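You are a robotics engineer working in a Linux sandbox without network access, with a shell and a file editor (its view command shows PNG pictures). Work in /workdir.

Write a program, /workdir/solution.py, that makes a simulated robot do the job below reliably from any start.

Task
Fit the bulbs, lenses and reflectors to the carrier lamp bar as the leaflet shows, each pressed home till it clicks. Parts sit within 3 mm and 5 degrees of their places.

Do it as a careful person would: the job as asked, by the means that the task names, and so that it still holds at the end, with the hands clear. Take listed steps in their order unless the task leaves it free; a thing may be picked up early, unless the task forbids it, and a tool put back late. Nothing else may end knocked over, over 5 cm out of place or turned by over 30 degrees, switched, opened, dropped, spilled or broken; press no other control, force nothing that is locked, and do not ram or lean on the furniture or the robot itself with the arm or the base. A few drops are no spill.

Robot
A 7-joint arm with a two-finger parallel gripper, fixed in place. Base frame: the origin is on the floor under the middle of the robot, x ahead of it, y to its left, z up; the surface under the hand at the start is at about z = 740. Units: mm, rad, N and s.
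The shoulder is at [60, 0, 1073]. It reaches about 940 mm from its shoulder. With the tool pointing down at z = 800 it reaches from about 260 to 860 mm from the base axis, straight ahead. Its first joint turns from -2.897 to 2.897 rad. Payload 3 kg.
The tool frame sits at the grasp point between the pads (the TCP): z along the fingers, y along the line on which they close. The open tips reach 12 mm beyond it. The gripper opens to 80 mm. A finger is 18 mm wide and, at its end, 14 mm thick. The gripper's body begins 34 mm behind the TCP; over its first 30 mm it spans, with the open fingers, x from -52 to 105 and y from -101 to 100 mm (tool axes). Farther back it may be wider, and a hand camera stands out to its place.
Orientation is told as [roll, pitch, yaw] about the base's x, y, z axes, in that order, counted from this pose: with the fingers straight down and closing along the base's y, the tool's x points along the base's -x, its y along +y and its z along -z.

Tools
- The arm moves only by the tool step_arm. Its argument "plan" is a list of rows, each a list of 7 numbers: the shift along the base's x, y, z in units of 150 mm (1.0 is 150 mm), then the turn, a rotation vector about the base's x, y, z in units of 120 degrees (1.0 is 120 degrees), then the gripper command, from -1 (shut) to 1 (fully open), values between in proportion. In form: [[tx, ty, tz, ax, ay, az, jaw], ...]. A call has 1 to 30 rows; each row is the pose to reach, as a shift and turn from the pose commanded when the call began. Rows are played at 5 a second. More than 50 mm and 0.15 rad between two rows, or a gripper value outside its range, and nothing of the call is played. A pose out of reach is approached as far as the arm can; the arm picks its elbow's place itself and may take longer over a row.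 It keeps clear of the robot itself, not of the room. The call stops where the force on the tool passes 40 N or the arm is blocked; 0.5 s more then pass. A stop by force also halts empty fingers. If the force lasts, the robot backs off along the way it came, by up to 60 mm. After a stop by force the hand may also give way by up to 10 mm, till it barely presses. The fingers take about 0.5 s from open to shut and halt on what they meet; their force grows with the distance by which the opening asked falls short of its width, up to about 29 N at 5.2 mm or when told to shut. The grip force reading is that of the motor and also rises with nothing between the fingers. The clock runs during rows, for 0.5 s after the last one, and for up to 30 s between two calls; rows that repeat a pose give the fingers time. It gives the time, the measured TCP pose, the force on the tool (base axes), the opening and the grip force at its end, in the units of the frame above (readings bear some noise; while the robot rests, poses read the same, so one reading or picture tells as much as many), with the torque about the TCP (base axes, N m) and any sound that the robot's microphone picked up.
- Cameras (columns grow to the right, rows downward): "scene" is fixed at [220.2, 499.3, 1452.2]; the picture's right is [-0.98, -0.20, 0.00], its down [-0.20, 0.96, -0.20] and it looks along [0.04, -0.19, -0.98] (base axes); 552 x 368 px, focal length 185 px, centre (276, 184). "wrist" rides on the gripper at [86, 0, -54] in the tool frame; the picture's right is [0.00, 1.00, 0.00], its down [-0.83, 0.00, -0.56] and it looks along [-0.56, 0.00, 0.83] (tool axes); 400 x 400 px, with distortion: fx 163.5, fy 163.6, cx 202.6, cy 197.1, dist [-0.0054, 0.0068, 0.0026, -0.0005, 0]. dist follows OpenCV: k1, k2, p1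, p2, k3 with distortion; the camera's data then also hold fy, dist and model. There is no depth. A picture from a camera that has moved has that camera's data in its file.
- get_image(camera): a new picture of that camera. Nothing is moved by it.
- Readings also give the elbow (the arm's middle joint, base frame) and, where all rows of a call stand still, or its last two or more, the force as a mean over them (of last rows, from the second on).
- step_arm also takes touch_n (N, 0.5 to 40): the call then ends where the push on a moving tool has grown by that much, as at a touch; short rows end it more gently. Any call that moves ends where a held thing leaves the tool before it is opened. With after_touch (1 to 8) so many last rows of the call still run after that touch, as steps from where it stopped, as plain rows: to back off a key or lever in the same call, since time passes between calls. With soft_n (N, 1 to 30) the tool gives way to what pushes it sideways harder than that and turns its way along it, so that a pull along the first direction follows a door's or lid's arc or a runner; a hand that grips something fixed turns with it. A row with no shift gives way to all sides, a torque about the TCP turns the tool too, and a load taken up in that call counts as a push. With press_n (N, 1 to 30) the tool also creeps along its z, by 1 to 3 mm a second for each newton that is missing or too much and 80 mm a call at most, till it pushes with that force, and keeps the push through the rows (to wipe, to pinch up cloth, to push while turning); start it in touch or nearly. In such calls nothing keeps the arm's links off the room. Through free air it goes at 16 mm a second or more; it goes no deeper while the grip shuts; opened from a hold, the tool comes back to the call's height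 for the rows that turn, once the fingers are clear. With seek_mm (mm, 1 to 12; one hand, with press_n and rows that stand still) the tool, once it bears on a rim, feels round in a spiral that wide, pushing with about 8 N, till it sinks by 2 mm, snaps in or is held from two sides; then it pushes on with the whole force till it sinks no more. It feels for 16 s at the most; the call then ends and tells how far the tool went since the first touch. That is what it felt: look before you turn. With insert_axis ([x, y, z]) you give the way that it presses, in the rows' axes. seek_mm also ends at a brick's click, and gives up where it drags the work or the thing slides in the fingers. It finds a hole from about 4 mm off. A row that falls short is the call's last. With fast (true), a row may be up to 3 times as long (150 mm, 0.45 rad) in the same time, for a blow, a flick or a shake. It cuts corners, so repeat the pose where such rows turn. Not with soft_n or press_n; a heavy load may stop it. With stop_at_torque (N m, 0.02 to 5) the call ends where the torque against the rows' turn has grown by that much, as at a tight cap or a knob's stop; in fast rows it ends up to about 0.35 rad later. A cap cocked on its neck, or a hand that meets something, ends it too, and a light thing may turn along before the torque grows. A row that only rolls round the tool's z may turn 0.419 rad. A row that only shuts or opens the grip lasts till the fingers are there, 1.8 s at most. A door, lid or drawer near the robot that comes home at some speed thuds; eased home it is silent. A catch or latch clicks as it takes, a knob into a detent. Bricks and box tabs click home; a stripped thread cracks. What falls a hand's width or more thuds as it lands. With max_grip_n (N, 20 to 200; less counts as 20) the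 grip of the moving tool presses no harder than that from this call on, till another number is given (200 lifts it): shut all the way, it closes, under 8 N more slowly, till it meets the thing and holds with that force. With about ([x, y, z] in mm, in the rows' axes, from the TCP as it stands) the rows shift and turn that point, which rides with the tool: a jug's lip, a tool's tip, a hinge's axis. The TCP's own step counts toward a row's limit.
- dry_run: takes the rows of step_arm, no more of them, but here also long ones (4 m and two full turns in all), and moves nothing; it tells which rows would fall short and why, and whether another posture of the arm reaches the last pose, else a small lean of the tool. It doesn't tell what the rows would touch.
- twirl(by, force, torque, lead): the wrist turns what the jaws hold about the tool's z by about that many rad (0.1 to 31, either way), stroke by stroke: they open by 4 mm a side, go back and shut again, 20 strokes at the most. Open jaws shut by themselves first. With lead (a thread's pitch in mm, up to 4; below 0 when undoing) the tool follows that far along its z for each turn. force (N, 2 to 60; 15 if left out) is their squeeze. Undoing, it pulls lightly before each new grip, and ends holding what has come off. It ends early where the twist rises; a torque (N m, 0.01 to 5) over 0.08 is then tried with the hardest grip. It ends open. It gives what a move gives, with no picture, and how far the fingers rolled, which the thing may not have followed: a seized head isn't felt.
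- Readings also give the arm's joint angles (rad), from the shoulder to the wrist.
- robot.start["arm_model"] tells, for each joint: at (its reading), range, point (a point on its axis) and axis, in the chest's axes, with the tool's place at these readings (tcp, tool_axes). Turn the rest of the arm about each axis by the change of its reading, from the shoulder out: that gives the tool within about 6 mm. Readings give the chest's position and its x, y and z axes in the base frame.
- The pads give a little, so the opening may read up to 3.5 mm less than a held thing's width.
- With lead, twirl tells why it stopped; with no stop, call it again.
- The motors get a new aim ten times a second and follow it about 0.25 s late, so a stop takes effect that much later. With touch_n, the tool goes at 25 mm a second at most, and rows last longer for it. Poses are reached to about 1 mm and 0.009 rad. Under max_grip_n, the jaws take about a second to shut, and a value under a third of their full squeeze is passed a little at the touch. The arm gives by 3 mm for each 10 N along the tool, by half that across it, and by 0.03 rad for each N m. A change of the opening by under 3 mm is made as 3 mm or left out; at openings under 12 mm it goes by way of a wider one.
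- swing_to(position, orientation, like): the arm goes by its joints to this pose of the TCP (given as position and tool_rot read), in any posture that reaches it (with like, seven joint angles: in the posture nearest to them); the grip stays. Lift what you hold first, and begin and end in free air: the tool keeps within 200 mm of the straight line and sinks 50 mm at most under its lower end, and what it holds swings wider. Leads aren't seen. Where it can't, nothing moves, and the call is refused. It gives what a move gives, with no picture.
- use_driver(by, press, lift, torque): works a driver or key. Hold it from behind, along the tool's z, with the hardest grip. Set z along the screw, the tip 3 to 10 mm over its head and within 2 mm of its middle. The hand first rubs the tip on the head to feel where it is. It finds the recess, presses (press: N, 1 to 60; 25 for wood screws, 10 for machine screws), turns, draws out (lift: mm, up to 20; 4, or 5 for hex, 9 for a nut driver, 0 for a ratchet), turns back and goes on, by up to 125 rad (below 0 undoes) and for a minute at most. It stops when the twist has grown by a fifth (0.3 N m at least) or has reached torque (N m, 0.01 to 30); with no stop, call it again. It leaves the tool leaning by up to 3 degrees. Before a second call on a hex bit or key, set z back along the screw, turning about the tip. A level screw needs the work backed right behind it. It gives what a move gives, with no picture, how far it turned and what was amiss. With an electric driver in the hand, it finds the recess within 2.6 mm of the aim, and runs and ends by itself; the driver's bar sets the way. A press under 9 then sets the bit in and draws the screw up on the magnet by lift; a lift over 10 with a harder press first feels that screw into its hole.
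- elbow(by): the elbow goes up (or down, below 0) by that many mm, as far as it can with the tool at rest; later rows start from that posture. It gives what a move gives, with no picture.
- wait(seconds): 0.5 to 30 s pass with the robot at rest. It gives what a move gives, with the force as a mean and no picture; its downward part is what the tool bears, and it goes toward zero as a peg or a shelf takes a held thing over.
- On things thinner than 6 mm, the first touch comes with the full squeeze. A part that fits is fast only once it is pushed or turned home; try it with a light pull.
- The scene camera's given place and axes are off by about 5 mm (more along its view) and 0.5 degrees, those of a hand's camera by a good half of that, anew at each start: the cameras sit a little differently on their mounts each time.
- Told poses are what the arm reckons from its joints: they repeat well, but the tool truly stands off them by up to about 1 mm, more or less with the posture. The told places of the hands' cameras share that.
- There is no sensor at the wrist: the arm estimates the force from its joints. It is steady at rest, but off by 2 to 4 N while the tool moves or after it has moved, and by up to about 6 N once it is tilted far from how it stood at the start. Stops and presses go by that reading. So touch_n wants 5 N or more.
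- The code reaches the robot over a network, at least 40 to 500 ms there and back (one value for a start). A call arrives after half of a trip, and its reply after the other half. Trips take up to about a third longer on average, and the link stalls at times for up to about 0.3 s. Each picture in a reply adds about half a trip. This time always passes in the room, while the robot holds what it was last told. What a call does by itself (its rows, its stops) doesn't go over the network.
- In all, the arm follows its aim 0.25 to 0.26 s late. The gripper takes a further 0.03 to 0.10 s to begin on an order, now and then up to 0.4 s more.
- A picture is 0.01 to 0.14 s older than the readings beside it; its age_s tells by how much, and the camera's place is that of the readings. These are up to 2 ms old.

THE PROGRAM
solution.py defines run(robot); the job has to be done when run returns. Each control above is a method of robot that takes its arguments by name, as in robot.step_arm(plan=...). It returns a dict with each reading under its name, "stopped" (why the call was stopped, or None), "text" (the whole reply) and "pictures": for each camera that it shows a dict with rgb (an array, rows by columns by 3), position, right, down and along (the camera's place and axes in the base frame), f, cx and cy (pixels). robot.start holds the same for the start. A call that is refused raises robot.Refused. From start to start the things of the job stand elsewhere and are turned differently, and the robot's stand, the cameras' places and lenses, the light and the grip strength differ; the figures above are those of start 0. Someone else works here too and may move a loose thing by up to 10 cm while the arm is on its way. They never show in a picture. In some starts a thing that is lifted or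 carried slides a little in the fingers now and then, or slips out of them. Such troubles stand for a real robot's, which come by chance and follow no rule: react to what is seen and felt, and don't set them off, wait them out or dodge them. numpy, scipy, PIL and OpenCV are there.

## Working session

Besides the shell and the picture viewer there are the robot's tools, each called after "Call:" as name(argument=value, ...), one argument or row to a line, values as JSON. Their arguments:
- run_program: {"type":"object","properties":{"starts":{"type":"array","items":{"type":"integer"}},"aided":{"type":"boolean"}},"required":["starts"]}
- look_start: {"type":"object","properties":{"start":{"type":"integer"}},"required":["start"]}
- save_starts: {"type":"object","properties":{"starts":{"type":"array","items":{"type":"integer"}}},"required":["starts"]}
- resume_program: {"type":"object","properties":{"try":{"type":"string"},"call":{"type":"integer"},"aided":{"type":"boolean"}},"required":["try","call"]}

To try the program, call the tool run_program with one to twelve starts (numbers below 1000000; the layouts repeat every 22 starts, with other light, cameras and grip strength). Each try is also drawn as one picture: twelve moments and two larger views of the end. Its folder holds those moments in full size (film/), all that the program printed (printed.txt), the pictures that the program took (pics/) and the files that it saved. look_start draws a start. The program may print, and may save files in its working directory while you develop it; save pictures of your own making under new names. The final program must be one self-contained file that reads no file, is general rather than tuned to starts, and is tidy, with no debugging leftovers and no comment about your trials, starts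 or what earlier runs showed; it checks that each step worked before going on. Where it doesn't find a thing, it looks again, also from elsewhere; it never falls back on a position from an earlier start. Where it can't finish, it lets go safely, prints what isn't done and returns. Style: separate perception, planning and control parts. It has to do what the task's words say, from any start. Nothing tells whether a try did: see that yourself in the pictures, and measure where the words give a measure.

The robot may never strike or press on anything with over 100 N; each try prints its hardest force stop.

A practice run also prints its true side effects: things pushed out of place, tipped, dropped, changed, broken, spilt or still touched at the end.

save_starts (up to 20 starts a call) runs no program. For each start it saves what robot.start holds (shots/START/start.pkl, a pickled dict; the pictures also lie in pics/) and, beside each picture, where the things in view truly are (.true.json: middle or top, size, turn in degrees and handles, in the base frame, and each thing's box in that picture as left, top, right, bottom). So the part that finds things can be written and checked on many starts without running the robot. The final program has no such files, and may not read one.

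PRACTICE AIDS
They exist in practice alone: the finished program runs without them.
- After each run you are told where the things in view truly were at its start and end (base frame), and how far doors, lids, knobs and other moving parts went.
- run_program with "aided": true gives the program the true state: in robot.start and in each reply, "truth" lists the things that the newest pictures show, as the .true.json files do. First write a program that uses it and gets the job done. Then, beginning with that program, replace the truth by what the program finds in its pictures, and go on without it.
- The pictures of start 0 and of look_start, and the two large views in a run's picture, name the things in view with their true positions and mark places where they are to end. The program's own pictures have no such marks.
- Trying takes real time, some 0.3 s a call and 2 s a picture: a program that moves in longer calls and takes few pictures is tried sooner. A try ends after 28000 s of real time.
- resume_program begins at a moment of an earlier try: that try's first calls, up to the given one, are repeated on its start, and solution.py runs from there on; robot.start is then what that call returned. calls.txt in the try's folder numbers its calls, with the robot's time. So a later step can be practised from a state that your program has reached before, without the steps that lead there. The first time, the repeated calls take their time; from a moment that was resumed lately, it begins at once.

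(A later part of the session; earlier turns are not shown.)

Call:
run_program(
  starts=[0,1,3,4,5,6,7,8,9,10],
  aided=true,
)

```text
start 0: the program ran to its end; ended at 1762 s after 1096 calls; force stops 0; side effects: lb tail1 is still touched; picture: runs/014_start0/film.png
truly, at the start (base frame, mm): carrier lamp bar middle [306.0, 518.0, 759.0], turned -45.0 degrees; large bulb middle [489.0, 460.0, 749.0], turned 68.0 degrees; amber bulb middle [255.0, 696.0, 750.0], turned -8.0 degrees; small bulb middle [381.0, 555.0, 747.0], turned 21.0 degrees; large bulb middle [74.0, 454.0, 749.0], turned 174.0 degrees; amber bulb middle [553.0, 427.0, 749.0], turned 74.0 degrees; round reflector middle [3.0, 791.0, 746.0], turned -26.0 degrees; red lens middle [-68.0, 696.0, 765.0], turned 37.0 degrees; amber lens middle [181.0, 847.0, 765.0], turned -119.0 degrees; round reflector middle [429.0, 196.0, 746.0], turned -117.0 degrees; red lens middle [692.0, 252.0, 765.0], turned 73.0 degrees; amber lens middle [685.0, 490.0, 765.0], turned -8.0 degrees; bulb block middle [285.0, 356.0, 747.0], turned -45.0 degrees
truly, at the end (base frame, mm): carrier lamp bar middle [301.0, 510.0, 759.0], turned -47.0 degrees; large bulb middle [436.0, 368.0, 789.0], turned 165.0 degrees; amber bulb middle [476.0, 325.0, 789.0], turned -19.0 degrees; small bulb middle [415.0, 412.0, 785.0], turned 36.0 degrees; large bulb middle [167.0, 653.0, 789.0], turned 4.0 degrees; amber bulb middle [126.0, 696.0, 789.0], turned -24.0 degrees; round reflector middle [3.0, 791.0, 746.0], turned -26.0 degrees; red lens middle [-68.0, 696.0, 765.0], turned 37.0 degrees; amber lens middle [181.0, 847.0, 765.0], turned -119.0 degrees; round reflector middle [429.0, 196.0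, 746.0], turned -117.0 degrees; red lens middle [697.0, 251.0, 765.0], turned 77.0 degrees; amber lens middle [685.0, 490.0, 765.0], turned -8.0 degrees; bulb block middle [285.0, 356.0, 747.0], turned -45.0 degrees; leaflet middle [451.0, 704.0, 873.0], turned -48.0 degrees; bulb block middle [144.0, 497.0, 747.0], turned -45.0 degrees
left amber bulb: the amber bulb stopped 4.2 mm over its seat without a click
left small bulb: the small bulb stopped 1.4 mm over its seat without a click
left small bulb: the small bulb stopped 5.9 mm over its seat without a click
right amber bulb: the amber bulb stopped 4.6 mm over its seat without a click
right amber bulb: the amber bulb stopped 5.8 mm over its seat without a click
right amber bulb: the amber bulb stopped 3.2 mm over its seat without a click
right large bulb: the large bulb stopped 4.8 mm over its seat without a click
right small bulb: the small bulb stopped 0.4 mm over its seat without a click
right small bulb: the small bulb stopped -0.6 mm over its seat without a click
right small bulb: the small bulb stopped 1.3 mm over its seat without a click
right small bulb: the small bulb stopped 0.6 mm over its seat without a click
right small bulb: the small bulb stopped 0.8 mm over its seat without a click
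right small bulb: the small bulb stopped -7.0 mm over its seat without a click
right small bulb: the small bulb stopped -6.9 mm over its seat without a click
right small bulb: the small bulb stopped -4.5 mm over its seat without a click
right small bulb: the small bulb stopped 1.0 mm over its seat without a click
right small bulb: the small bulb stopped 2.3 mm over its seat without a click
right small bulb: the small bulb stopped 1.0 mm over its seat without a click
Stopped: the right small bulb could not be fitted.
Not done: right small bulb, left amber lens, left red lens, left reflector, right amber lens, right red lens, right reflector
calls 1096 sim 1762 cpu 83

start 1: the program ran to its end; ended at 1115 s after 571 calls; force stops 0; side effects: none; picture: runs/014_start1/film.png
truly, at the start (base frame, mm): carrier lamp bar middle [398.0, 496.0, 759.0], turned 136.0 degrees; small bulb middle [149.0, 411.0, 747.0], turned -115.0 degrees; large bulb middle [199.0, 322.0, 749.0], turned -106.0 degrees; amber bulb middle [264.0, 488.0, 749.0], turned 155.0 degrees; small bulb middle [433.0, 298.0, 747.0], turned 75.0 degrees; large bulb middle [409.0, 350.0, 749.0], turned -118.0 degrees; amber bulb middle [416.0, 108.0, 749.0], turned -149.0 degrees; round reflector middle [238.0, 844.0, 746.0], turned -47.0 degrees; red lens middle [99.0, 512.0, 765.0], turned -112.0 degrees; amber lens middle [88.0, 673.0, 765.0], turned -121.0 degrees; round reflector middle [614.0, 172.0, 746.0], turned -162.0 degrees; red lens middle [589.0, 38.0, 765.0], turned -127.0 degrees; amber lens middle [772.0, 199.0, 765.0], turned -67.0 degrees; bulb block middle [356.0, 285.0, 747.0], turned -45.0 degrees
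truly, at the end (base frame, mm): carrier lamp bar middle [398.0, 486.0, 759.0], turned 138.0 degrees; small bulb middle [149.0, 411.0, 747.0], turned -115.0 degrees; large bulb middle [543.0, 355.0, 789.0], turned -112.0 degrees; amber bulb middle [-44.0, 669.0, 749.0], turned 106.0 degrees; large bulb middle [0.0, 567.0, 750.0], turned -83.0 degrees; amber bulb middle [587.0, 315.0, 789.0], turned -26.0 degrees; round reflector middle [238.0, 844.0, 746.0], turned -47.0 degrees; red lens middle [99.0, 512.0, 765.0], turned -112.0 degrees; amber lens middle [88.0, 673.0, 765.0], turned -121.0 degrees; round reflector middle [614.0, 172.0, 746.0], turned -162.0 degrees; red lens middle [589.0, 38.0, 765.0], turned -127.0 degrees; amber lens middle [772.0, 199.0, 765.0], turned -67.0 degrees; bulb block middle [214.0, 426.0, 747.0], turned -45.0 degrees
left large bulb: the large bulb is not where it was
right amber bulb: the amber bulb stopped 3.8 mm over its seat without a click
right amber bulb: the amber bulb stopped 3.3 mm over its seat without a click
right amber bulb: the amber bulb stopped 5.2 mm over its seat without a click
right amber bulb: the amber bulb is not where it was
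right amber bulb: the amber bulb stopped 4.3 mm over its seat without a click
right amber bulb: the amber bulb is not where it was
right amber bulb: the amber bulb stopped 2.1 mm over its seat without a click
right amber bulb: the amber bulb stopped 1.1 mm over its seat without a click
right amber bulb: the amber bulb stopped 4.0 mm over its seat without a click
right amber bulb: the amber bulb stopped 0.9 mm over its seat without a click
right amber bulb: the amber bulb is not where it was
Stopped: the right amber bulb could not be fitted.
Not done: right amber bulb, right large bulb, right small bulb, left amber lens, left red lens, left reflector, right amber lens, right red lens, right reflector
calls 571 sim 1114 cpu 53

start 3: the program ran to its end; ended at 308 s after 220 calls; force stops 0; side effects: lb stop1 on the floor; picture: runs/014_start3/film.png
truly, at the start (base frame, mm): carrier lamp bar middle [558.0, 483.0, 759.0], turned -44.0 degrees; small bulb middle [438.0, 735.0, 747.0], turned 71.0 degrees; large bulb middle [497.0, 260.0, 749.0], turned -81.0 degrees; amber bulb middle [294.0, 639.0, 749.0], turned -147.0 degrees; small bulb middle [561.0, 347.0, 747.0], turned 27.0 degrees; large bulb middle [657.0, 256.0, 749.0], turned -64.0 degrees; amber bulb middle [698.0, 148.0, 749.0], turned -137.0 degrees; round reflector middle [348.0, 814.0, 746.0], turned 15.0 degrees; red lens middle [265.0, 546.0, 765.0], turned 159.0 degrees; amber lens middle [207.0, 697.0, 765.0], turned 105.0 degrees; round reflector middle [599.0, 178.0, 746.0], turned -180.0 degrees; red lens middle [821.0, 379.0, 765.0], turned 134.0 degrees; amber lens middle [814.0, 231.0, 765.0], turned -100.0 degrees; bulb block middle [391.0, 462.0, 747.0],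 turned -45.0 degrees; bulb block middle [532.0, 321.0, 747.0], turned -45.0 degrees
truly, at the end (base frame, mm): carrier lamp bar middle [558.0, 483.0, 759.0], turned -44.0 degrees; small bulb middle [438.0, 735.0, 747.0], turned 71.0 degrees; large bulb middle [618.0, 60.0, 750.0], turned -122.0 degrees; amber bulb middle [376.0, 661.0, 789.0], turned -135.0 degrees; large bulb middle [467.0, -47.0, 10.0], turned -89.0 degrees; amber bulb middle [698.0, 148.0, 749.0], turned -137.0 degrees; round reflector middle [348.0, 814.0, 746.0], turned 15.0 degrees; red lens middle [265.0, 546.0, 765.0], turned 159.0 degrees; amber lens middle [207.0, 697.0, 765.0], turned 105.0 degrees; round reflector middle [599.0, 178.0, 746.0], turned -180.0 degrees; red lens middle [821.0, 379.0, 765.0], turned 134.0 degrees; amber lens middle [814.0, 231.0, 765.0], turned -100.0 degrees; bulb block middle [532.0, 321.0, 747.0], turned -45.0 degrees
Stopped: the left large bulb could not be fitted.
Not done: left large bulb, left small bulb, right amber bulb, right large bulb, right small bulb, left amber lens, left red lens, left reflector, right amber lens, right red lens, right reflector
calls 220 sim 308 cpu 45

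start 4: the program ran to its end; ended at 390 s after 251 calls; force stops 0; side effects: none; picture: runs/014_start4/film.png
truly, at the start (base frame, mm): carrier lamp bar middle [561.0, 336.0, 759.0], turned -45.0 degrees; small bulb middle [157.0, 591.0, 747.0], turned -47.0 degrees; large bulb middle [378.0, 415.0, 749.0], turned -77.0 degrees; amber bulb middle [661.0, 110.0, 749.0], turned -109.0 degrees; large bulb middle [384.0, 217.0, 749.0], turned -138.0 degrees; amber bulb middle [618.0, 392.0, 749.0], turned -72.0 degrees; round reflector middle [470.0, 611.0, 746.0], turned 93.0 degrees; red lens middle [254.0, 416.0, 765.0], turned 20.0 degrees; amber lens middle [182.0, 485.0, 765.0], turned 142.0 degrees; round reflector middle [854.0, 34.0, 746.0], turned 79.0 degrees; red lens middle [736.0, -22.0, 765.0], turned -127.0 degrees; amber lens middle [649.0, 17.0, 765.0], turned -6.0 degrees; bulb block middle [532.0, 179.0, 747.0], turned -45.0 degrees
truly, at the end (base frame, mm): carrier lamp bar middle [561.0, 336.0, 759.0], turned -45.0 degrees; amber bulb middle [583.0, 172.0, 750.0], turned -123.0 degrees; amber bulb middle [381.0, 516.0, 789.0], turned 33.0 degrees; round reflector middle [470.0, 611.0, 746.0], turned 93.0 degrees; red lens middle [254.0, 416.0, 765.0], turned 20.0 degrees; amber lens middle [182.0, 485.0, 765.0], turned 142.0 degrees; round reflector middle [854.0, 34.0, 746.0], turned 79.0 degrees; red lens middle [736.0, -22.0, 765.0], turned -127.0 degrees; amber lens middle [649.0, 17.0, 765.0], turned -6.0 degrees; bulb block middle [532.0, 179.0, 747.0], turned -45.0 degrees; leaflet middle [754.0, 471.0, 873.0], turned -40.0 degrees; bulb block middle [391.0, 320.0, 747.0], turned -45.0 degrees
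left amber bulb: the amber bulb is not where it was
right amber bulb: the amber bulb is not where it was
right amber bulb: the hand has no room at the amber bulb or its place
right amber bulb: the hand has no room at the amber bulb or its place
right amber bulb: the hand has no room at the amber bulb or its place
right amber bulb: the hand has no room at the amber bulb or its place
right amber bulb: the hand has no room at the amber bulb or its place
right amber bulb: the hand has no room at the amber bulb or its place
right amber bulb: the hand has no room at the amber bulb or its place
right amber bulb: the hand has no room at the amber bulb or its place
Stopped: the right amber bulb could not be fitted.
Not done: right amber bulb, right large bulb, right small bulb, left amber lens, left red lens, left reflector, right amber lens, right red lens, right reflector
calls 251 sim 390 cpu 39

start 5: the program ran to its end; ended at 673 s after 463 calls; force stops 0; side effects: lb tail0 on the floor; lb tail1 on the floor; picture: runs/014_start5/film.png
truly, at the start (base frame, mm): carrier lamp bar middle [534.0, 333.0, 759.0], turned -46.0 degrees; small bulb middle [382.0, 206.0, 747.0], turned -146.0 degrees; large bulb middle [307.0, 317.0, 749.0], turned -121.0 degrees; amber bulb middle [578.0, 482.0, 749.0], turned -120.0 degrees; large bulb middle [616.0, 399.0, 749.0], turned -46.0 degrees; amber bulb middle [526.0, 130.0, 749.0], turned 36.0 degrees; round reflector middle [435.0, 612.0, 746.0], turned 166.0 degrees; red lens middle [163.0, 576.0, 765.0], turned -4.0 degrees; amber lens middle [508.0, 524.0, 765.0], turned -64.0 degrees; round reflector middle [897.0, 239.0, 746.0], turned -29.0 degrees; red lens middle [678.0, -5.0, 765.0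], turned -146.0 degrees; amber lens middle [783.0, 36.0, 765.0], turned 59.0 degrees; bulb block middle [482.0, 151.0, 747.0], turned -64.0 degrees; bulb block middle [391.0, 320.0, 747.0], turned -45.0 degrees
truly, at the end (base frame, mm): carrier lamp bar middle [533.0, 331.0, 759.0], turned -46.0 degrees; large bulb middle [307.0, 317.0, 749.0], turned -121.0 degrees; amber bulb middle [355.0, 513.0, 789.0], turned 74.0 degrees; large bulb middle [396.0, 471.0, 789.0], turned 3.0 degrees; amber bulb middle [526.0, 130.0, 749.0], turned 36.0 degrees; round reflector middle [435.0, 612.0, 746.0], turned 166.0 degrees; red lens middle [163.0, 576.0, 765.0], turned -4.0 degrees; amber lens middle [508.0, 524.0, 765.0], turned -64.0 degrees; round reflector middle [897.0, 239.0, 746.0], turned -29.0 degrees; red lens middle [678.0, -5.0, 765.0], turned -146.0 degrees; amber lens middle [783.0, 36.0, 765.0], turned 59.0 degrees
left small bulb: no loose small bulb is in sight
left small bulb: no loose small bulb is in sight
left small bulb: no loose small bulb is in sight
left small bulb: no loose small bulb is in sight
left small bulb: no loose small bulb is in sight
left small bulb: no loose small bulb is in sight
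left small bulb: no loose small bulb is in sight
Stopped: the left small bulb could not be fitted.
Not done: left small bulb, right amber bulb, right large bulb, right small bulb, left amber lens, left red lens, left reflector, right amber lens, right red lens, right reflector
calls 463 sim 672 cpu 73

start 6: the program ran to its end; ended at 344 s after 237 calls; force stops 0; side effects: lb stop1 on the floor; picture: runs/014_start6/film.png
truly, at the start (base frame, mm): carrier lamp bar middle [481.0, 542.0, 759.0], turned -43.0 degrees; small bulb middle [325.0, 436.0, 747.0], turned 84.0 degrees; large bulb middle [637.0, 545.0, 749.0], turned -20.0 degrees; amber bulb middle [439.0, 313.0, 749.0], turned -132.0 degrees; small bulb middle [502.0, 641.0, 747.0], turned -85.0 degrees; large bulb middle [729.0, 284.0, 749.0], turned -117.0 degrees; amber bulb middle [413.0, 369.0, 749.0], turned -109.0 degrees; round reflector middle [166.0, 798.0, 746.0], turned 44.0 degrees; red lens middle [251.0, 601.0, 765.0], turned 68.0 degrees; amber lens middle [121.0, 667.0, 765.0], turned 44.0 degrees; round reflector middle [789.0, 387.0, 746.0], turned 55.0 degrees; red lens middle [594.0, 194.0, 765.0], turned 37.0 degrees; amber lens middle [764.0, 146.0, 765.0], turned 84.0 degrees; bulb block middle [355.0, 497.0, 747.0], turned -45.0 degrees
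truly, at the end (base frame, mm): carrier lamp bar middle [480.0, 540.0, 759.0], turned -42.0 degrees; small bulb middle [325.0, 436.0, 747.0], turned 84.0 degrees; large bulb middle [640.0, 66.0, 749.0], turned -46.0 degrees; amber bulb middle [439.0, 313.0, 749.0], turned -132.0 degrees; small bulb middle [502.0, 641.0, 747.0], turned -85.0 degrees; amber bulb middle [291.0, 711.0, 789.0], turned -175.0 degrees; round reflector middle [166.0, 798.0, 746.0], turned 44.0 degrees; red lens middle [251.0, 601.0, 765.0], turned 68.0 degrees; amber lens middle [121.0, 667.0, 765.0], turned 44.0 degrees; round reflector middle [789.0, 387.0, 746.0], turned 55.0 degrees; red lens middle [594.0, 194.0, 765.0], turned 37.0 degrees; amber lens middle [764.0, 146.0, 765.0], turned 84.0 degrees; bulb block middle [497.0, 356.0, 747.0], turned -45.0 degrees
left amber bulb: the amber bulb stopped 3.6 mm over its seat without a click
Stopped: the left large bulb could not be fitted.
Not done: left large bulb, left small bulb, right amber bulb, right large bulb, right small bulb, left amber lens, left red lens, left reflector, right amber lens, right red lens, right reflector
calls 237 sim 344 cpu 44

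start 7: the program ran to its end; ended at 1911 s after 1001 calls; force stops 0; side effects: none; picture: runs/014_start7/film.png
truly, at the start (base frame, mm): carrier lamp bar middle [377.0, 448.0, 759.0], turned -45.0 degrees; small bulb middle [430.0, 538.0, 747.0], turned -86.0 degrees; large bulb middle [332.0, 385.0, 750.0], turned -43.0 degrees; amber bulb middle [147.0, 393.0, 749.0], turned -87.0 degrees; small bulb middle [367.0, 362.0, 747.0], turned 122.0 degrees; large bulb middle [479.0, 482.0, 749.0], turned 95.0 degrees; amber bulb middle [319.0, 240.0, 749.0], turned 109.0 degrees; round reflector middle [163.0, 786.0, 746.0], turned 119.0 degrees; red lens middle [18.0, 594.0, 765.0], turned 108.0 degrees; amber lens middle [-14.0, 772.0, 765.0], turned 64.0 degrees; round reflector middle [685.0, 245.0, 746.0], turned 53.0 degrees; red lens middle [427.0, 157.0, 765.0], turned -103.0 degrees; amber lens middle [673.0, 132.0, 765.0], turned 133.0 degrees; bulb block middle [214.0, 426.0, 747.0], turned -45.0 degrees
truly, at the end (base frame, mm): carrier lamp bar middle [378.0, 446.0, 759.0], turned -45.0 degrees; large bulb middle [516.0, 307.0, 789.0], turned 55.0 degrees; round reflector middle [310.0, 513.0, 770.0], turned 75.0 degrees; red lens middle [254.0, 569.0, 789.0], turned 135.0 degrees; amber lens middle [197.0, 626.0, 789.0], turned -44.0 degrees; round reflector middle [685.0, 245.0, 746.0], turned 53.0 degrees; red lens middle [427.0, 157.0, 765.0], turned -103.0 degrees; amber lens middle [558.0, 266.0, 789.0], turned 135.0 degrees; bulb block middle [356.0, 285.0, 747.0], turned -45.0 degrees
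right small bulb: the small bulb stopped 7.2 mm over its seat without a click
right red lens: no loose red lens is in sight
right red lens: no loose red lens is in sight
right red lens: no loose red lens is in sight
right red lens: no loose red lens is in sight
right red lens: no loose red lens is in sight
right red lens: no loose red lens is in sight
right red lens: no loose red lens is in sight
right red lens: no loose red lens is in sight
right red lens: no loose red lens is in sight
right red lens: no loose red lens is in sight
right red lens: no loose red lens is in sight
right red lens: no loose red lens is in sight
Stopped: the right red lens could not be fitted.
Not done: right red lens, right reflector
calls 1001 sim 1910 cpu 130

start 8: the program ran to its end; ended at 1338 s after 939 calls; force stops 0; side effects: none; picture: runs/014_start8/film.png
truly, at the start (base frame, mm): carrier lamp bar middle [473.0, 335.0, 759.0], turned -44.0 degrees; small bulb middle [490.0, 429.0, 747.0], turned -126.0 degrees; large bulb middle [567.0, 364.0, 749.0], turned -106.0 degrees; amber bulb middle [436.0, 489.0, 749.0], turned -64.0 degrees; small bulb middle [339.0, 205.0, 747.0], turned 150.0 degrees; large bulb middle [679.0, 313.0, 749.0], turned -33.0 degrees; amber bulb middle [750.0, 294.0, 749.0], turned -99.0 degrees; round reflector middle [303.0, 670.0, 746.0], turned 12.0 degrees; red lens middle [138.0, 465.0, 765.0], turned 49.0 degrees; amber lens middle [166.0, 789.0, 765.0], turned 175.0 degrees; round reflector middle [594.0, 30.0, 746.0], turned 121.0 degrees; red lens middle [491.0, 84.0, 765.0], turned -22.0 degrees; amber lens middle [783.0, 104.0, 765.0], turned -111.0 degrees; bulb block middle [285.0, 356.0, 747.0], turned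 -45.0 degrees; bulb block middle [426.0, 214.0, 747.0], turned -45.0 degrees
truly, at the end (base frame, mm): carrier lamp bar middle [474.0, 335.0, 759.0], turned -44.0 degrees; round reflector middle [404.0, 401.0, 770.0], turned 12.0 degrees; red lens middle [138.0, 465.0, 765.0], turned 49.0 degrees; round reflector middle [594.0, 30.0, 746.0], turned 121.0 degrees; red lens middle [348.0, 455.0, 789.0], turned 136.0 degrees; amber lens middle [657.0, 158.0, 789.0], turned -44.0 degrees
right red lens: no loose red lens is in sight
right red lens: no loose red lens is in sight
right red lens: no loose red lens is in sight
right red lens: no loose red lens is in sight
right red lens: no loose red lens is in sight
right red lens: no loose red lens is in sight
right red lens: no loose red lens is in sight
right red lens: no loose red lens is in sight
right red lens: no loose red lens is in sight
right red lens: no loose red lens is in sight
right red lens: no loose red lens is in sight
right red lens: no loose red lens is in sight
Stopped: the right red lens could not be fitted.
Not done: right red lens, right reflector
calls 939 sim 1337 cpu 115

start 9: the program ran to its end; ended at 300 s after 188 calls; force stops 0; side effects: lb tail1 is still touched; picture: runs/014_start9/film.png
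truly, at the start (base frame, mm): carrier lamp bar middle [518.0, 377.0, 759.0], turned -45.0 degrees; small bulb middle [465.0, 326.0, 747.0], turned 95.0 degrees; large bulb middle [575.0, 459.0, 749.0], turned 157.0 degrees; amber bulb middle [499.0, 542.0, 749.0], turned -159.0 degrees; small bulb middle [794.0, 197.0, 747.0], turned -17.0 degrees; large bulb middle [438.0, 179.0, 749.0], turned -153.0 degrees; amber bulb middle [757.0, 256.0, 749.0], turned -68.0 degrees; round reflector middle [154.0, 647.0, 746.0], turned 59.0 degrees; red lens middle [257.0, 456.0, 765.0], turned -97.0 degrees; amber lens middle [353.0, 739.0, 765.0], turned -139.0 degrees; round reflector middle [670.0, 364.0, 746.0], turned 60.0 degrees; red lens middle [608.0, 108.0, 765.0], turned -64.0 degrees; amber lens middle [853.0, 72.0, 765.0], turned 168.0 degrees; bulb block middle [497.0, 214.0, 747.0], turned -45.0 degrees; bulb block middle [356.0, 356.0, 747.0], turned -45.0 degrees
truly, at the end (base frame, mm): carrier lamp bar middle [518.0, 376.0, 759.0], turned -45.0 degrees; small bulb middle [618.0, -37.0, 747.0], turned -45.0 degrees; large bulb middle [378.0, 514.0, 789.0], turned -11.0 degrees; amber bulb middle [336.0, 556.0, 789.0], turned -6.0 degrees; small bulb middle [794.0, 197.0, 817.0], turned -30.0 degrees; large bulb middle [438.0, 179.0, 749.0], turned -153.0 degrees; amber bulb middle [757.0, 256.0, 749.0], turned -68.0 degrees; round reflector middle [154.0, 647.0, 746.0], turned 59.0 degrees; red lens middle [257.0, 456.0, 765.0], turned -97.0 degrees; amber lens middle [353.0, 739.0, 765.0], turned -139.0 degrees; round reflector middle [670.0, 364.0, 746.0], turned 60.0 degrees; red lens middle [608.0, 108.0, 765.0], turned -64.0 degrees; amber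 lens middle [853.0, 72.0, 765.0], turned 168.0 degrees; bulb block middle [497.0, 214.0, 747.0], turned -45.0 degrees; leaflet middle [632.0, 619.0, 873.0], turned -44.0 degrees
left small bulb: no free spot on the table
left small bulb: no free spot on the table
left small bulb: no free spot on the table
left small bulb: no free spot on the table
left small bulb: no free spot on the table
left small bulb: no free spot on the table
left small bulb: no free spot on the table
left small bulb: no free spot on the table
left small bulb: no free spot on the table
left small bulb: no free spot on the table
left small bulb: no free spot on the table
Stopped: the left small bulb could not be fitted.
Not done: left small bulb, right amber bulb, right large bulb, right small bulb, left amber lens, left red lens, left reflector, right amber lens, right red lens, right reflector
calls 188 sim 300 cpu 38

start 10: the program ran to its end; ended at 1005 s after 681 calls; force stops 0; side effects: none; picture: runs/014_start10/film.png
truly, at the start (base frame, mm): carrier lamp bar middle [683.0, -100.0, 759.0], turned -90.0 degrees; small bulb middle [766.0, 192.0, 747.0], turned -115.0 degrees; large bulb middle [491.0, -108.0, 749.0], turned 117.0 degrees; amber bulb middle [605.0, -5.0, 749.0], turned 91.0 degrees; small bulb middle [753.0, -135.0, 747.0], turned 34.0 degrees; large bulb middle [770.0, 22.0, 749.0], turned -168.0 degrees; round reflector middle [485.0, 30.0, 746.0], turned -148.0 degrees; red lens middle [529.0, 224.0, 765.0], turned -87.0 degrees; amber lens middle [701.0, 303.0, 765.0], turned 53.0 degrees; round reflector middle [644.0, -457.0, 746.0], turned -95.0 degrees; red lens middle [475.0, -201.0, 765.0], turned -76.0 degrees; amber lens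 middle [888.0, -307.0, 765.0], turned -19.0 degrees; bulb block middle [553.0, 0.0, 747.0], turned -90.0 degrees; bulb block middle [553.0, -200.0, 747.0], turned -90.0 degrees
truly, at the end (base frame, mm): carrier lamp bar middle [682.0, -100.0, 759.0], turned -90.0 degrees; small bulb middle [681.0, 52.0, 785.0], turned -14.0 degrees; large bulb middle [682.0, -296.0, 789.0], turned 178.0 degrees; amber bulb middle [681.0, 155.0, 789.0], turned -53.0 degrees; small bulb middle [503.0, -380.0, 747.0], turned 94.0 degrees; large bulb middle [681.0, 96.0, 789.0], turned -52.0 degrees; amber bulb middle [683.0, -355.0, 789.0], turned -173.0 degrees; round reflector middle [485.0, 30.0, 746.0], turned -148.0 degrees; red lens middle [529.0, 224.0, 765.0], turned -87.0 degrees; amber lens middle [701.0, 303.0, 765.0], turned 53.0 degrees; round reflector middle [644.0, -457.0, 746.0], turned -95.0 degrees; red lens middle [475.0, -201.0, 765.0], turned -76.0 degrees; amber lens middle [888.0, -308.0, 765.0], turned -19.0 degrees; bulb block middle [553.0, -200.0, 747.0], turned -90.0 degrees; bulb block middle [553.0, 0.0, 747.0], turned -90.0 degrees
left large bulb: the large bulb stopped 4.6 mm over its seat without a click
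left small bulb: the small bulb stopped 3.5 mm over its seat without a click
Stopped: the right small bulb could not be fitted.
Not done: right small bulb, left amber lens, left red lens, left reflector, right amber lens, right red lens, right reflector
calls 681 sim 1005 cpu 82
```

```bash
cd /workdir && cat > sl.sh <<'E'
#!/bin/bash
# sl.sh run [from to] : compact step log
grep -nE '^(=|!|> (fit|make_ready|search|recover|clear_away|drag|lay)|Trace)' runs/$1/log.txt | sed -E "s/'(err|world|tilt|z)', //g; s/[()',]//g; s/([0-9]\.[0-9]{2})[0-9]+/\1/g; s/held /h /; s/inspect/insp/; s/ bulb/B/; s/TROUBLE in//" | cut -c1-140 | sed -n "${2:-1},${3:-400}p"
E
cat > cl.sh <<'E'
#!/bin/bash
# cl.sh run from to : compact call log by line numbers
sed -n "$2,$3p" runs/$1/log.txt | sed -E "s/ q \[[^]]*\]//; s/stopped in row ([0-9]+): (.{28}).*('heard': '[a-z]*').*/STOP\1 \2 \3/; s/stopped in row ([0-9]+): (.{28}).*/STOP\1 \2/; s/[(){}',]//g; s/step_ by//; s/insert_axis.*1.0\] p/p/" | cut -c1-170
E
chmod +x sl.sh cl.sh; ./sl.sh 014_start0 1 50
```

```text
33:= insp False amberB [180.1 482.7 748.1] q0.00 [-74.9 -213.3 -1.9] -54 91
38:= insp False largeB [118.1 331.2 748.1] q0.00 [44.1 -122.8 -0.9] -8 91
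43:= insp False largeB [-30.7 476.3 748.1] q0.00 [-104.7 22.3 -0.9] 50 91
44:= survey bar [306.5 517.9 738.6] -45.0 mount [1.7 2.2 -0.7] leaflet [383.0 642.0 739.0] 211 blocks 2 [smallB 0.81 small bulb 0.93 red len
45:> fit amberB -1
50:= insp False amberB [11.0 630.9 748.1] q0.00 [-244.0 -65.1 -1.9] 20 91
55:= insp False amberB [255.9 695.0 748.1] q0.00 [0.9 -1.0 -1.9] -78 91
63:= insp True amberB [553.6 426.4 748.1] q0.82 [0.6 -0.6 -0.9] -3 91
64:> make_ready amberB [553.6 426.4 748.1] 71 q0.82 -1
78:= h lifted amberB [1.0 0.2 -1.5] [-0.5 -0.9 1.5] 91
79:> lay cost -0.4 [551.6 165.8 752.0] [0.0 0.0 -1.0] 31
83:= h moved amberB [0.9 0.3 -1.6] [-0.9 -0.0 1.6] 91
93:= insp True amberB [545.0 168.4 748.1] q0.90 [1.0 -0.6 -1.9] -87 91
105:= h lifted amberB [1.9 1.0 0.5] [-2.0 0.3 0.9] 91
110:= h moved amberB [1.6 0.0 0.5] [0.7 0.0 -1.6] 1
120:= insert amberB False 4.16 off [-1.0 0.1 4.2]
121:> recover
123:> lay cost -1.4 [-9.2 568.8 755.7] [0.41 0.51 -0.75] 31
128:= h moved amberB [2.7 -0.2 0.9] [1.5 2.2 1.1] 91
138:= insp True amberB [-2.9 576.2 748.1] q0.86 [1.1 -0.8 -0.9] -87 91
150:= h lifted amberB [1.3 -0.5 -0.6] [0.0 0.8 1.3] 91
155:= h moved amberB [-0.2 -0.7 -0.9] [0.5 0.8 0.7] 1
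169:= insert amberB True 1.08 off [-1.4 -0.6 1.1]
172:> fit largeB -1
179:= insp True largeB [74.8 454.0 748.1] q0.94 [0.8 0.0 -0.9] -80 91
180:> make_ready largeB [74.8 454.0 748.1] 94 q0.94 -1
194:= h lifted largeB [0.4 -0.1 -1.8] [0.1 -0.4 1.8] 92
195:> lay cost -1.4 [-48.0 537.5 752.0] [0.0 0.0 -1.0] 31
199:= h moved largeB [0.5 0.6 -1.9] [-0.5 -0.6 1.9] 92
209:= insp True largeB [-47.7 530.8 748.1] q0.91 [-0.7 -0.2 -1.9] -87 91
221:= h lifted largeB [0.0 -0.6 -1.5] [0.5 1.0 1.1] 92
226:= h moved largeB [-0.6 -0.0 -1.6] [0.8 0.2 1.5] 2
235:= insert largeB True 0.36 off [-0.7 -0.1 0.4]
238:> fit smallB -1
245:= insp True smallB [248.3 469.4 745.6] q0.91 [0.3 -0.6 -1.4] 0 89
246:> make_ready smallB [248.3 469.4 745.6] -35 q0.91 -1
261:= h lifted smallB [0.8 -0.2 -1.7] [-0.3 -0.8 1.7] 89
262:> lay cost -0.9 [-4.5 574.5 752.1] [0.0 0.0 -1.0] 42
266:= h moved smallB [-0.1 0.5 -1.1] [-0.5 0.1 1.1] 89
277:= insp True smallB [-4.6 578.2 745.6] q0.93 [0.4 0.2 -1.4] 88 89
290:= h lifted smallB [0.7 0.7 -1.4] [0.3 0.7 1.5] 89
295:= h moved smallB [-0.8 -0.3 -1.3] [0.5 0.3 1.5] 1
311:= insert smallB False 1.44 off [-0.8 0.3 1.5]
312:> recover
314:> lay cost -1.2 [2.5 575.5 754.7] [-0.65 -0.07 -0.75] 26
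319:= h moved smallB [3.8 0.5 -0.7] [-2.4 0.2 3.0] 87
329:= insp True smallB [-6.9 574.3 745.6] q0.93 [0.1 0.3 -1.4] 88 89
341:= h lifted smallB [1.6 0.0 -0.7] [-0.7 -0.0 1.6] 90
346:= h moved smallB [2.3 0.1 1.2] [0.6 -0.1 -2.5] 1
354:= insert smallB False 5.90 off [-1.0 -2.4 6.0]
```

```bash
cd /workdir && ./cl.sh 014_start0 111 122; ./cl.sh 014_start0 156 171;  ./cl.sh 014_start0 296 313; ./cl.sh 014_start0 347 355; grep -h '= survey' runs/014_*/log.txt | cut -c1-120
```

```text
> insert [133.9 699.0 795.1]
  #87 135s  [0.0 -0.6 -41.0] touch_n: 7.0 p [133.7 698.1 806.9] F [-1.8 1.5 1.1] w 17.6  
  #88 136s  [0.2 0.9 1.2]  p [133.9 699.3 808.6] F [-1.5 0.3 -0.7] w 17.6  
  #89 138s  [0.0 -0.3 -15.0] touch_n: 5.0 p [133.8 699.9 805.3] F [-2.8 0.0 0.4] w 17.6 STOP6 the force on the tool change
  #90 139s  [0.1 -0.9 -11.7] touch_n: 5.0 p [133.3 698.9 804.1] F [-1.5 -0.1 0.3] w 17.6 STOP4 the force on the tool change
  #91 141s  [0.6 0.1 -10.5] touch_n: 5.0 p [133.2 699.0 799.5] F [-5.2 -0.3 1.9] w 17.6 STOP6 the force on the tool change
  #92 148s  [0.0 0.0 0.0] press_n: 14.0 seek_mm: 4.0 p [132.9 698.1 799.3] F [-2.1 2.8 1.1] w 17.6 STOP3 it sank and bears again or 
  #93 154s  [0.0 0.0 0.0] press_n: 14.0 seek_mm: 8.0 p [133.1 699.0 799.3] F [-1.7 -0.7 0.8] w 17.6 STOP3 it sank and bears again or 
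  #94 155s  [-0.0 -0.1 0.4]  p [132.9 699.1 799.3] F [-1.4 -0.7 -0.3] w 17.6  
= insert amber bulb False 4.1623367722605735 off [-1.0 0.1 4.2]
> recover
  #95 156s  [0.0 0.0 52.3]  p [132.9 699.2 851.1] F [-2.0 1.3 -1.2] w 17.6  
> insert [132.9 698.9 794.7]
  #123 201s  [-0.2 0.1 -40.7] touch_n: 7.0 p [132.5 699.0 807.9] F [-0.3 0.4 -0.3] w 17.9  
  #124 202s  [0.4 -0.1 -0.2]  p [133.5 699.0 808.0] F [-1.1 0.8 -0.7] w 17.9  
  #125 204s  [-0.6 -0.1 -14.8] touch_n: 5.0 p [133.5 699.4 803.1] F [-2.3 0.3 -0.5] w 17.9 STOP5 the force on the tool change
  #126 205s  [-0.6 -0.5 -9.9] touch_n: 5.0 p [133.1 699.5 803.0] F [-1.9 -0.2 -1.3] w 17.9 STOP4 the force on the tool change
  #127 206s  [-0.2 -0.6 -9.8] touch_n: 5.0 p [133.3 699.3 803.0] F [-1.1 0.6 0.4] w 17.9 STOP4 the force on the tool change
  #128 212s  [0.0 0.0 0.0] press_n: 14.0 seek_mm: 4.0 p [131.4 698.6 796.9] F [-1.5 -0.5 1.6] w 17.9 STOP3 it sank and bears again or 
  #129 213s  [-0.0 -0.1 -2.0]  p [131.5 698.8 796.7] F [-1.9 -2.8 7.0] w 17.9  
  #130 214s  [-0.1 -0.4 -2.0]  p [131.5 698.8 796.6] F [-1.9 -3.5 9.4] w 17.9  
  #131 215s  [-0.1 -0.4 -2.0]  p [131.5 698.7 796.6] F [-2.1 -2.3 12.5] w 17.9  
  #132 216s  [-0.1 -0.3 -2.0]  p [131.5 698.8 796.4] F [-2.3 -4.0 16.8] w 17.9  
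  #133 217s  [-0.1 -0.5 -2.0]  p [131.6 698.4 795.8] F [-1.2 -5.0 19.7] w 17.9  heard: snap
  #134 218s  [-0.0 -0.7 5.1]  p [131.5 698.3 795.8] F [-0.6 5.1 7.4] w 17.9  
= insert amber bulb True 1.0810104700653937 off [-1.4 -0.6 1.1]
  #135 219s  [0.0 0.0 0.0]  p [131.6 698.3 795.8] F [-0.9 0.4 0.4] w 26.9  
  #136 221s  [0.0 0.0 56.2]  p [130.2 696.2 848.0] F [0.0 1.4 -2.0] w 26.9  
> insert [208.2 626.2 790.7]
  #235 362s  [-0.4 -0.3 -44.9] touch_n: 7.0 p [208.2 626.0 803.6] F [-2.3 0.3 0.2] w 12.5  
  #236 363s  [0.0 0.2 0.1]  p [208.2 626.1 803.8] F [-1.4 0.7 0.6] w 12.5  
  #237 365s  [0.0 0.1 -14.6] touch_n: 5.0 p [207.4 626.0 793.0] F [-1.7 0.8 1.1] w 12.5 STOP9 the force on the tool change
  #238 367s  [0.8 0.2 -3.8] touch_n: 5.0 p [207.4 626.4 792.9] F [-3.1 -0.6 0.2] w 12.5 STOP3 the force on the tool change
  #239 368s  [0.8 -0.2 -3.7] touch_n: 5.0 p [207.4 626.5 792.9] F [-2.5 0.5 -0.1] w 12.5 STOP3 the force on the tool change
  #240 369s  [-0.1 -0.0 -2.0]  p [207.4 626.6 792.8] F [-2.8 -0.3 3.6] w 12.5  
  #241 370s  [-0.1 -0.1 -2.0]  p [207.4 626.7 792.7] F [-3.3 -2.4 8.4] w 12.5  
  #242 371s  [-0.2 -0.3 -2.0]  p [207.4 626.8 792.5] F [-3.9 -4.4 12.9] w 12.5  
  #243 372s  [-0.2 -0.5 -2.0]  p [207.4 626.7 792.2] F [-2.8 -2.8 17.6] w 12.5  
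  #244 373s  [-0.1 -0.4 -2.0]  p [207.4 626.7 792.2] F [-3.1 -3.5 21.0] w 12.5  
  #245 374s  [-0.2 -0.4 -2.0]  p [207.5 626.7 792.2] F [-3.6 -5.3 25.6] w 12.5  
  #246 375s  [-0.2 -0.6 -2.0]  p [207.5 626.7 792.2] F [-4.3 -4.1 29.6] w 12.5  
  #247 376s  [-0.3 -0.5 -1.0]  p [207.5 626.7 792.1] F [-4.6 -5.0 32.0] w 12.5  
  #248 377s  [-0.4 -0.7 7.8]  p [207.4 626.5 792.2] F [-1.3 4.7 14.2] w 12.5  
= insert small bulb False 1.4423065763836576 off [-0.8 0.3 1.5]
> recover
  #249 378s  [0.0 0.0 58.5]  p [205.2 622.9 844.6] F [0.1 0.6 -1.7] w 12.5  
> insert [208.7 626.3 791.2]
  #277 422s  [-0.3 0.4 -43.9] touch_n: 7.0 p [208.4 627.0 804.5] F [-1.5 1.0 1.4] w 12.5  
  #278 423s  [0.3 -0.7 -0.3]  p [208.9 626.0 804.5] F [-1.1 1.5 -0.7] w 12.5  
  #279 424s  [-0.2 0.3 -14.8] touch_n: 5.0 p [208.0 626.0 801.1] F [-3.2 -1.5 -1.6] w 12.5 STOP4 the force on the tool change
  #280 430s  [0.0 0.0 0.0] press_n: 14.0 seek_mm: 4.0 p [206.6 624.8 797.1] F [-0.6 0.5 -0.9] w 12.5 STOP3 it sank and bears again or 
  #281 438s  [0.0 0.0 0.0] press_n: 14.0 seek_mm: 8.0 p [207.7 623.8 797.1] F [-1.7 1.6 1.7] w 12.5 STOP3 it sank and bears again or 
  #282 439s  [-0.1 0.0 0.6]  p [207.7 623.9 797.2] F [-1.5 1.2 0.8] w 12.5  
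= insert small bulb False 5.9028604720122075 off [-1.0 -2.4 6.0]
> recover
= survey bar [306.5, 517.9, 738.6] -45.0 mount [1.7, 2.2, -0.7] leaflet [383.0, 642.0, 739.0] 211 blocks 2 [('small bulb
= survey bar [398.0, 495.9, 739.8] 136.4 mount [-1.0, 3.9, 2.4] leaflet [501.0, 591.0, 740.0] 210 blocks 3 [('small bulb
= survey bar [683.2, -101.1, 739.6] -90.1 mount [1.3, -0.5, -4.9] leaflet [812.0, -6.0, 740.0] 213 blocks 3 [('small bul
= survey bar [558.1, 483.0, 740.1] -44.4 mount [0.0, -0.7, 0.1] leaflet [651.0, 642.0, 740.0] 211 blocks 3 [('amber lens
= survey bar [561.1, 335.4, 740.0] -45.0 mount [2.4, 1.0, -3.8] leaflet [696.0, 400.0, 740.0] 215 blocks 2 [('large bulb
= survey bar [533.3, 332.8, 739.8] -45.7 mount [-0.4, 0.2, -3.9] leaflet [674.0, 475.0, 740.0] 212 blocks 2 [('amber len
= survey bar [480.8, 541.6, 740.0] -42.9 mount [0.5, 5.8, 2.5] leaflet [683.0, 588.0, 740.0] 211 blocks 2 [('red lens', 
= survey bar [376.9, 447.4, 739.6] -45.0 mount [1.4, -1.1, -1.4] leaflet [539.0, 525.0, 740.0] 210 blocks 3 [('large bul
= survey bar [472.8, 335.1, 739.7] -43.8 mount [-0.0, 1.5, 3.4] leaflet [548.0, 509.0, 740.0] 235 blocks 2 [('reflector'
= survey bar [518.7, 376.2, 739.7] -45.1 mount [-1.3, -0.2, -3.0] leaflet [563.0, 559.0, 740.0] 219 blocks 2 [('red lens
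```

```bash
cd /workdir && for s in 3 6; do echo "== $s"; ./sl.sh 014_start$s | grep -v 'insp False' | head -24; ./sl.sh 014_start$s | grep -c 'insp False'; done; echo == 5; ./sl.sh 014_start5 | sed -n 14,60p | grep -v 'h moved' | head -36
```

```text
== 3
44:= survey bar [558.1 483.0 740.1] -44.4 mount [0.0 -0.7 0.1] leaflet [651.0 642.0 740.0] 211 blocks 3 [amber lens 0.98 smallB 0.92 amber l
45:> fit amberB -1
50:= insp True amberB [295.6 640.0 749.6] q0.80 [1.6 1.0 0.6] 71 91
51:> make_ready amberB [295.6 640.0 749.6] -76 q0.80 -1
64:= h lifted amberB [-0.2 -0.7 0.1] [0.3 -0.6 -0.2] 91
65:> lay cost -1.5 [118.8 577.7 755.0] [-0.13 -0.11 -0.98] 50
69:= h moved amberB [0.2 -0.5 0.6] [0.1 -0.6 -0.6] 91
79:= insp True amberB [118.5 578.3 749.6] q0.79 [0.5 0.3 0.6] 81 91
91:= h lifted amberB [0.6 -0.7 1.1] [-1.4 0.3 -0.4] 91
96:= h moved amberB [1.5 0.0 1.1] [-0.1 -0.1 -1.9] 1
110:= insert amberB True 1.56 off [0.1 -1.1 1.7]
113:> fit largeB -1
120:= insp True largeB [497.4 260.3 749.6] q0.96 [0.4 0.3 0.6] 81 91
121:> make_ready largeB [497.4 260.3 749.6] 0 q0.96 -1
134:= h lifted largeB [1.4 -0.7 0.2] [-1.4 -0.7 -0.2] 91
135:> lay cost -1.0 [623.1 56.0 753.3] [0.0 0.0 -1.0] 31
139:= h moved largeB [2.1 0.1 -0.4] [-1.6 1.4 0.4] 92
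149:= insp True largeB [657.2 256.5 749.6] q0.96 [0.2 0.5 0.6] 81 91
150:> make_ready largeB [657.2 256.5 749.6] 17 q0.96 -1
163:= h lifted largeB [0.6 0.2 0.8] [-0.7 0.0 -0.8] 91
164:> lay cost -0.3 [668.4 -68.1 757.0] [0.0 0.0 -1.0] 31
168:= h moved largeB [0.9 0.2 0.2] [-0.9 0.3 -0.2] 92
179:> search largeB 
191:> search largeB 
13
== 6
44:= survey bar [480.8 541.6 740.0] -42.9 mount [0.5 5.8 2.5] leaflet [683.0 588.0 740.0] 211 blocks 2 [red lens 0.97 largeB 0.92 reflector 
45:> fit amberB -1
50:= insp True amberB [414.3 368.7 749.5] q0.86 [1.3 -0.3 0.5] -5 91
62:= h lifted amberB [1.7 -0.1 1.8] [0.9 2.3 -0.2] 91
67:= h moved amberB [1.7 0.3 1.2] [-0.2 0.3 -2.1] 1
77:= insert amberB False 3.58 off [-2.3 -4.0 3.6]
78:> recover
80:> lay cost -0.1 [221.4 472.5 756.9] [0.59 0.28 -0.75] 31
85:= h moved amberB [1.7 -0.4 0.9] [1.5 1.2 0.4] 90
95:= insp True amberB [229.7 477.9 749.5] q0.89 [0.7 -0.1 -0.5] 83 91
107:= h lifted amberB [2.1 0.2 1.1] [2.1 0.9 0.5] 92
112:= h moved amberB [4.8 -0.3 4.1] [-0.1 -0.3 -6.3] 1
119:= insert amberB True 6.94 off [-3.0 -4.0 6.9]
122:> fit largeB -1
129:= insp True largeB [637.1 544.4 749.5] q0.95 [0.1 -0.6 0.5] -82 91
130:> make_ready largeB [637.1 544.4 749.5] -102 q0.95 -1
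144:= h lifted largeB [0.4 0.3 0.6] [-0.4 -0.3 -0.6] 91
145:> lay cost 0.6 [636.3 62.1 753.7] [0.0 0.0 -1.0] 31
149:= h moved largeB [0.1 -0.2 -0.2] [0.1 -0.3 0.2] 92
159:= insp True largeB [729.6 284.0 749.5] q0.94 [0.6 -0.0 0.5] -78 91
160:> make_ready largeB [729.6 284.0 749.5] 165 q0.94 -1
173:= h lifted largeB [1.7 -0.3 0.2] [1.7 -0.1 -0.2] 91
174:> lay cost -0.2 [626.7 -57.4 752.9] [0.0 0.0 -1.0] 31
178:= h moved largeB [1.4 0.2 -0.4] [0.7 -1.2 0.3] 91
13
== 5
106:= insp True largeB [615.3 399.2 749.3] q0.95 [-0.7 0.2 0.3] 81 91
107:> make_ready largeB [615.3 399.2 749.3] 35 q0.95 -1
120:= h lifted largeB [0.9 -0.1 -0.7] [-0.7 -0.6 0.7] 91
121:> lay cost 0.9 [239.2 411.8 753.2] [0.0 0.0 -1.0] 31
135:= insp True largeB [236.3 407.0 749.3] q0.95 [-0.7 -0.0 0.3] 80 91
147:= h lifted largeB [0.7 -0.8 0.2] [0.5 -0.9 0.3] 92
165:= insert largeB True 1.15 off [-1.2 -2.5 1.2]
168:> fit smallB -1
175:= insp True largeB [307.2 317.7 749.3] q0.96 [0.2 0.7 0.3] -78 91
180:= insp True smallB [381.4 206.3 746.8] q0.92 [-0.6 0.3 -0.2] -2 89
181:> make_ready smallB [381.4 206.3 746.8] 32 q0.92 -1
194:= h lifted smallB [1.6 -0.1 -0.3] [-1.3 -0.9 0.3] 89
195:> lay cost 0.1 [505.5 -6.3 753.1] [0.0 0.0 -1.0] 26
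209:= insp False smallB [500.6 -6.2 746.8] q0.00 [-249.4 -229.2 -0.2] 18 89
214:= insp True smallB [750.2 224.0 746.8] q0.89 [0.2 1.0 -0.2] 8 89
215:> make_ready smallB [750.2 224.0 746.8] 169 q0.89 -1
228:= h lifted smallB [-0.3 0.1 -0.4] [0.3 0.1 0.4] 89
229:> lay cost -0.2 [621.2 -138.2 754.9] [0.0 0.0 -1.0] 26
243:= insp False smallB [626.2 -135.1 746.8] q0.00 None
244:> search smallB 
284:!  search no loose smallB is in sight call 229
285:> recover
286:> search smallB 
326:!  search no loose smallB is in sight call 268
327:> recover
328:> search smallB 
368:!  search no loose smallB is in sight call 307
369:> recover
370:> search smallB 
410:!  search no loose smallB is in sight call 346
411:> recover
412:> search smallB 
452:!  search no loose smallB is in sight call 385
453:> recover
454:> search smallB 
494:!  search no loose smallB is in sight call 424
```

```bash
cd /workdir && cat t_common.py; cat t_near.py | head -40; cat mont.py; ./sl.sh 014_start3 | sed -n 27,36p
```

```text
import glob,pickle,time,json,sys,numpy as np,cv2
for f in sorted(glob.glob('/workdir/src/[a-e]_*.py')): exec(compile(open(f).read(),f,'exec'))
from mont import mont
def load(f): return pickle.load(open(f,'rb'))
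def view(f,m=None):
    c=load(f); v=View(c,Pose(c['p'],c['R']),c['width']); v.truth=c['truth']; v.f=f
    return v if m is None else v.mount(m)
DIRS=[d for d in sorted(glob.glob('/workdir/runs/01[01]_start*')) if glob.glob(d+'/p_*cal.pkl')]
from t_parts import *
def crop(v,p,s=130,maps=True):
    c=v.project(np.vstack([p.pose(p.kind.shell)]+[p.pose(x) for x in p.kind.cap])); m=(c.min(0)+c.max(0))/2; r=(c.max(0)-c.min(0)).max()*.65+3; k=s/2/r
    M=np.array([[k,0,s/2-k*m[0]],[0,k,s/2-k*m[1]]])
    out=[]
    for im in (v.rgb[...,::-1],np.dstack([v.share['cap'],v.share[p.kind.colour],v.share[p.kind.colour]])*255)[:1+maps]:
        im=cv2.warpAffine(np.clip(im,0,255).astype(np.uint8),M,(s,s),flags=cv2.INTER_CUBIC)
        for x in (p.kind.shell,*p.kind.cap):
            h=cv2.convexHull(((v.project(p.pose(x))-m)*k+s/2).astype(np.float32)); cv2.polylines(im,[(h*16).astype(np.int32)],True,(0,255,0),1,cv2.LINE_AA,4)
        out.append(im)
    return np.hstack(out)
if __name__=='__main__':
    ims={}
    for d in DIRS[:int(sys.argv[1])]:
        sc,sv=scene_of(d); sc.leaflet=spot_leaflet(sv,sc)
        for f in sorted(glob.glob(d+'/p_*near.pkl')):
            v=view(f,sc.mount); tgt=v.on_plane(v.centre,750)[0]
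            for p in spot_parts(v,sc,(tgt,40)):
                t,e=cmp(p,v.truth); im=crop(v,p); cv2.putText(im,'%.0f %.0f q%.2f'%(*e,p.quality),(2,12),0,.45,(255,255,0)); ims.setdefault(p.kind.name,[]).append(im)
    mont([x for k in ims for x in (ims[k]+[ims[k][0]*0]*6)[:6]],'v/a.png',6)
import sys,cv2,numpy as np
def mont(fs,out,cols=3,sc=1.,crop=None):
    ims=[cv2.imread(f) if isinstance(f,str) else f for f in fs]
    if crop: ims=[i[crop[1]:crop[3],crop[0]:crop[2]] for i in ims]
    ims=[cv2.resize(i,None,fx=sc,fy=sc,interpolation=cv2.INTER_CUBIC) for i in ims]
    h=max(i.shape[0] for i in ims);w=max(i.shape[1] for i in ims)
    ims=[cv2.copyMakeBorder(i,0,h-i.shape[0]+2,0,w-i.shape[1]+2,cv2.BORDER_CONSTANT) for i in ims]
    while len(ims)%cols: ims.append(ims[0]*0)
    cv2.imwrite(out,np.vstack([np.hstack(ims[j:j+cols]) for j in range(0,len(ims),cols)]))
if __name__=='__main__':
    mont(sys.argv[4:],sys.argv[1],int(sys.argv[2]),float(sys.argv[3]))
179:> search largeB 
190:= insp False largeB [617.3 59.7 749.6] q0.00 [-0.7 -0.3 -0.4] 85 91
191:> search largeB 
202:= insp False largeB [617.3 59.5 749.6] q0.00 [-0.7 -0.5 -0.4] 85 91
203:> search largeB 
214:= insp False largeB [617.2 59.5 749.6] q0.00 [-0.8 -0.5 -0.4] 85 91
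215:> search largeB 
226:= insp False largeB [617.2 59.5 749.6] q0.00 [-0.8 -0.5 -0.4] 84 91
227:> search largeB 
238:= insp False largeB [617.4 59.7 749.6] q0.00 [-0.6 -0.3 -0.4] 85 91
```

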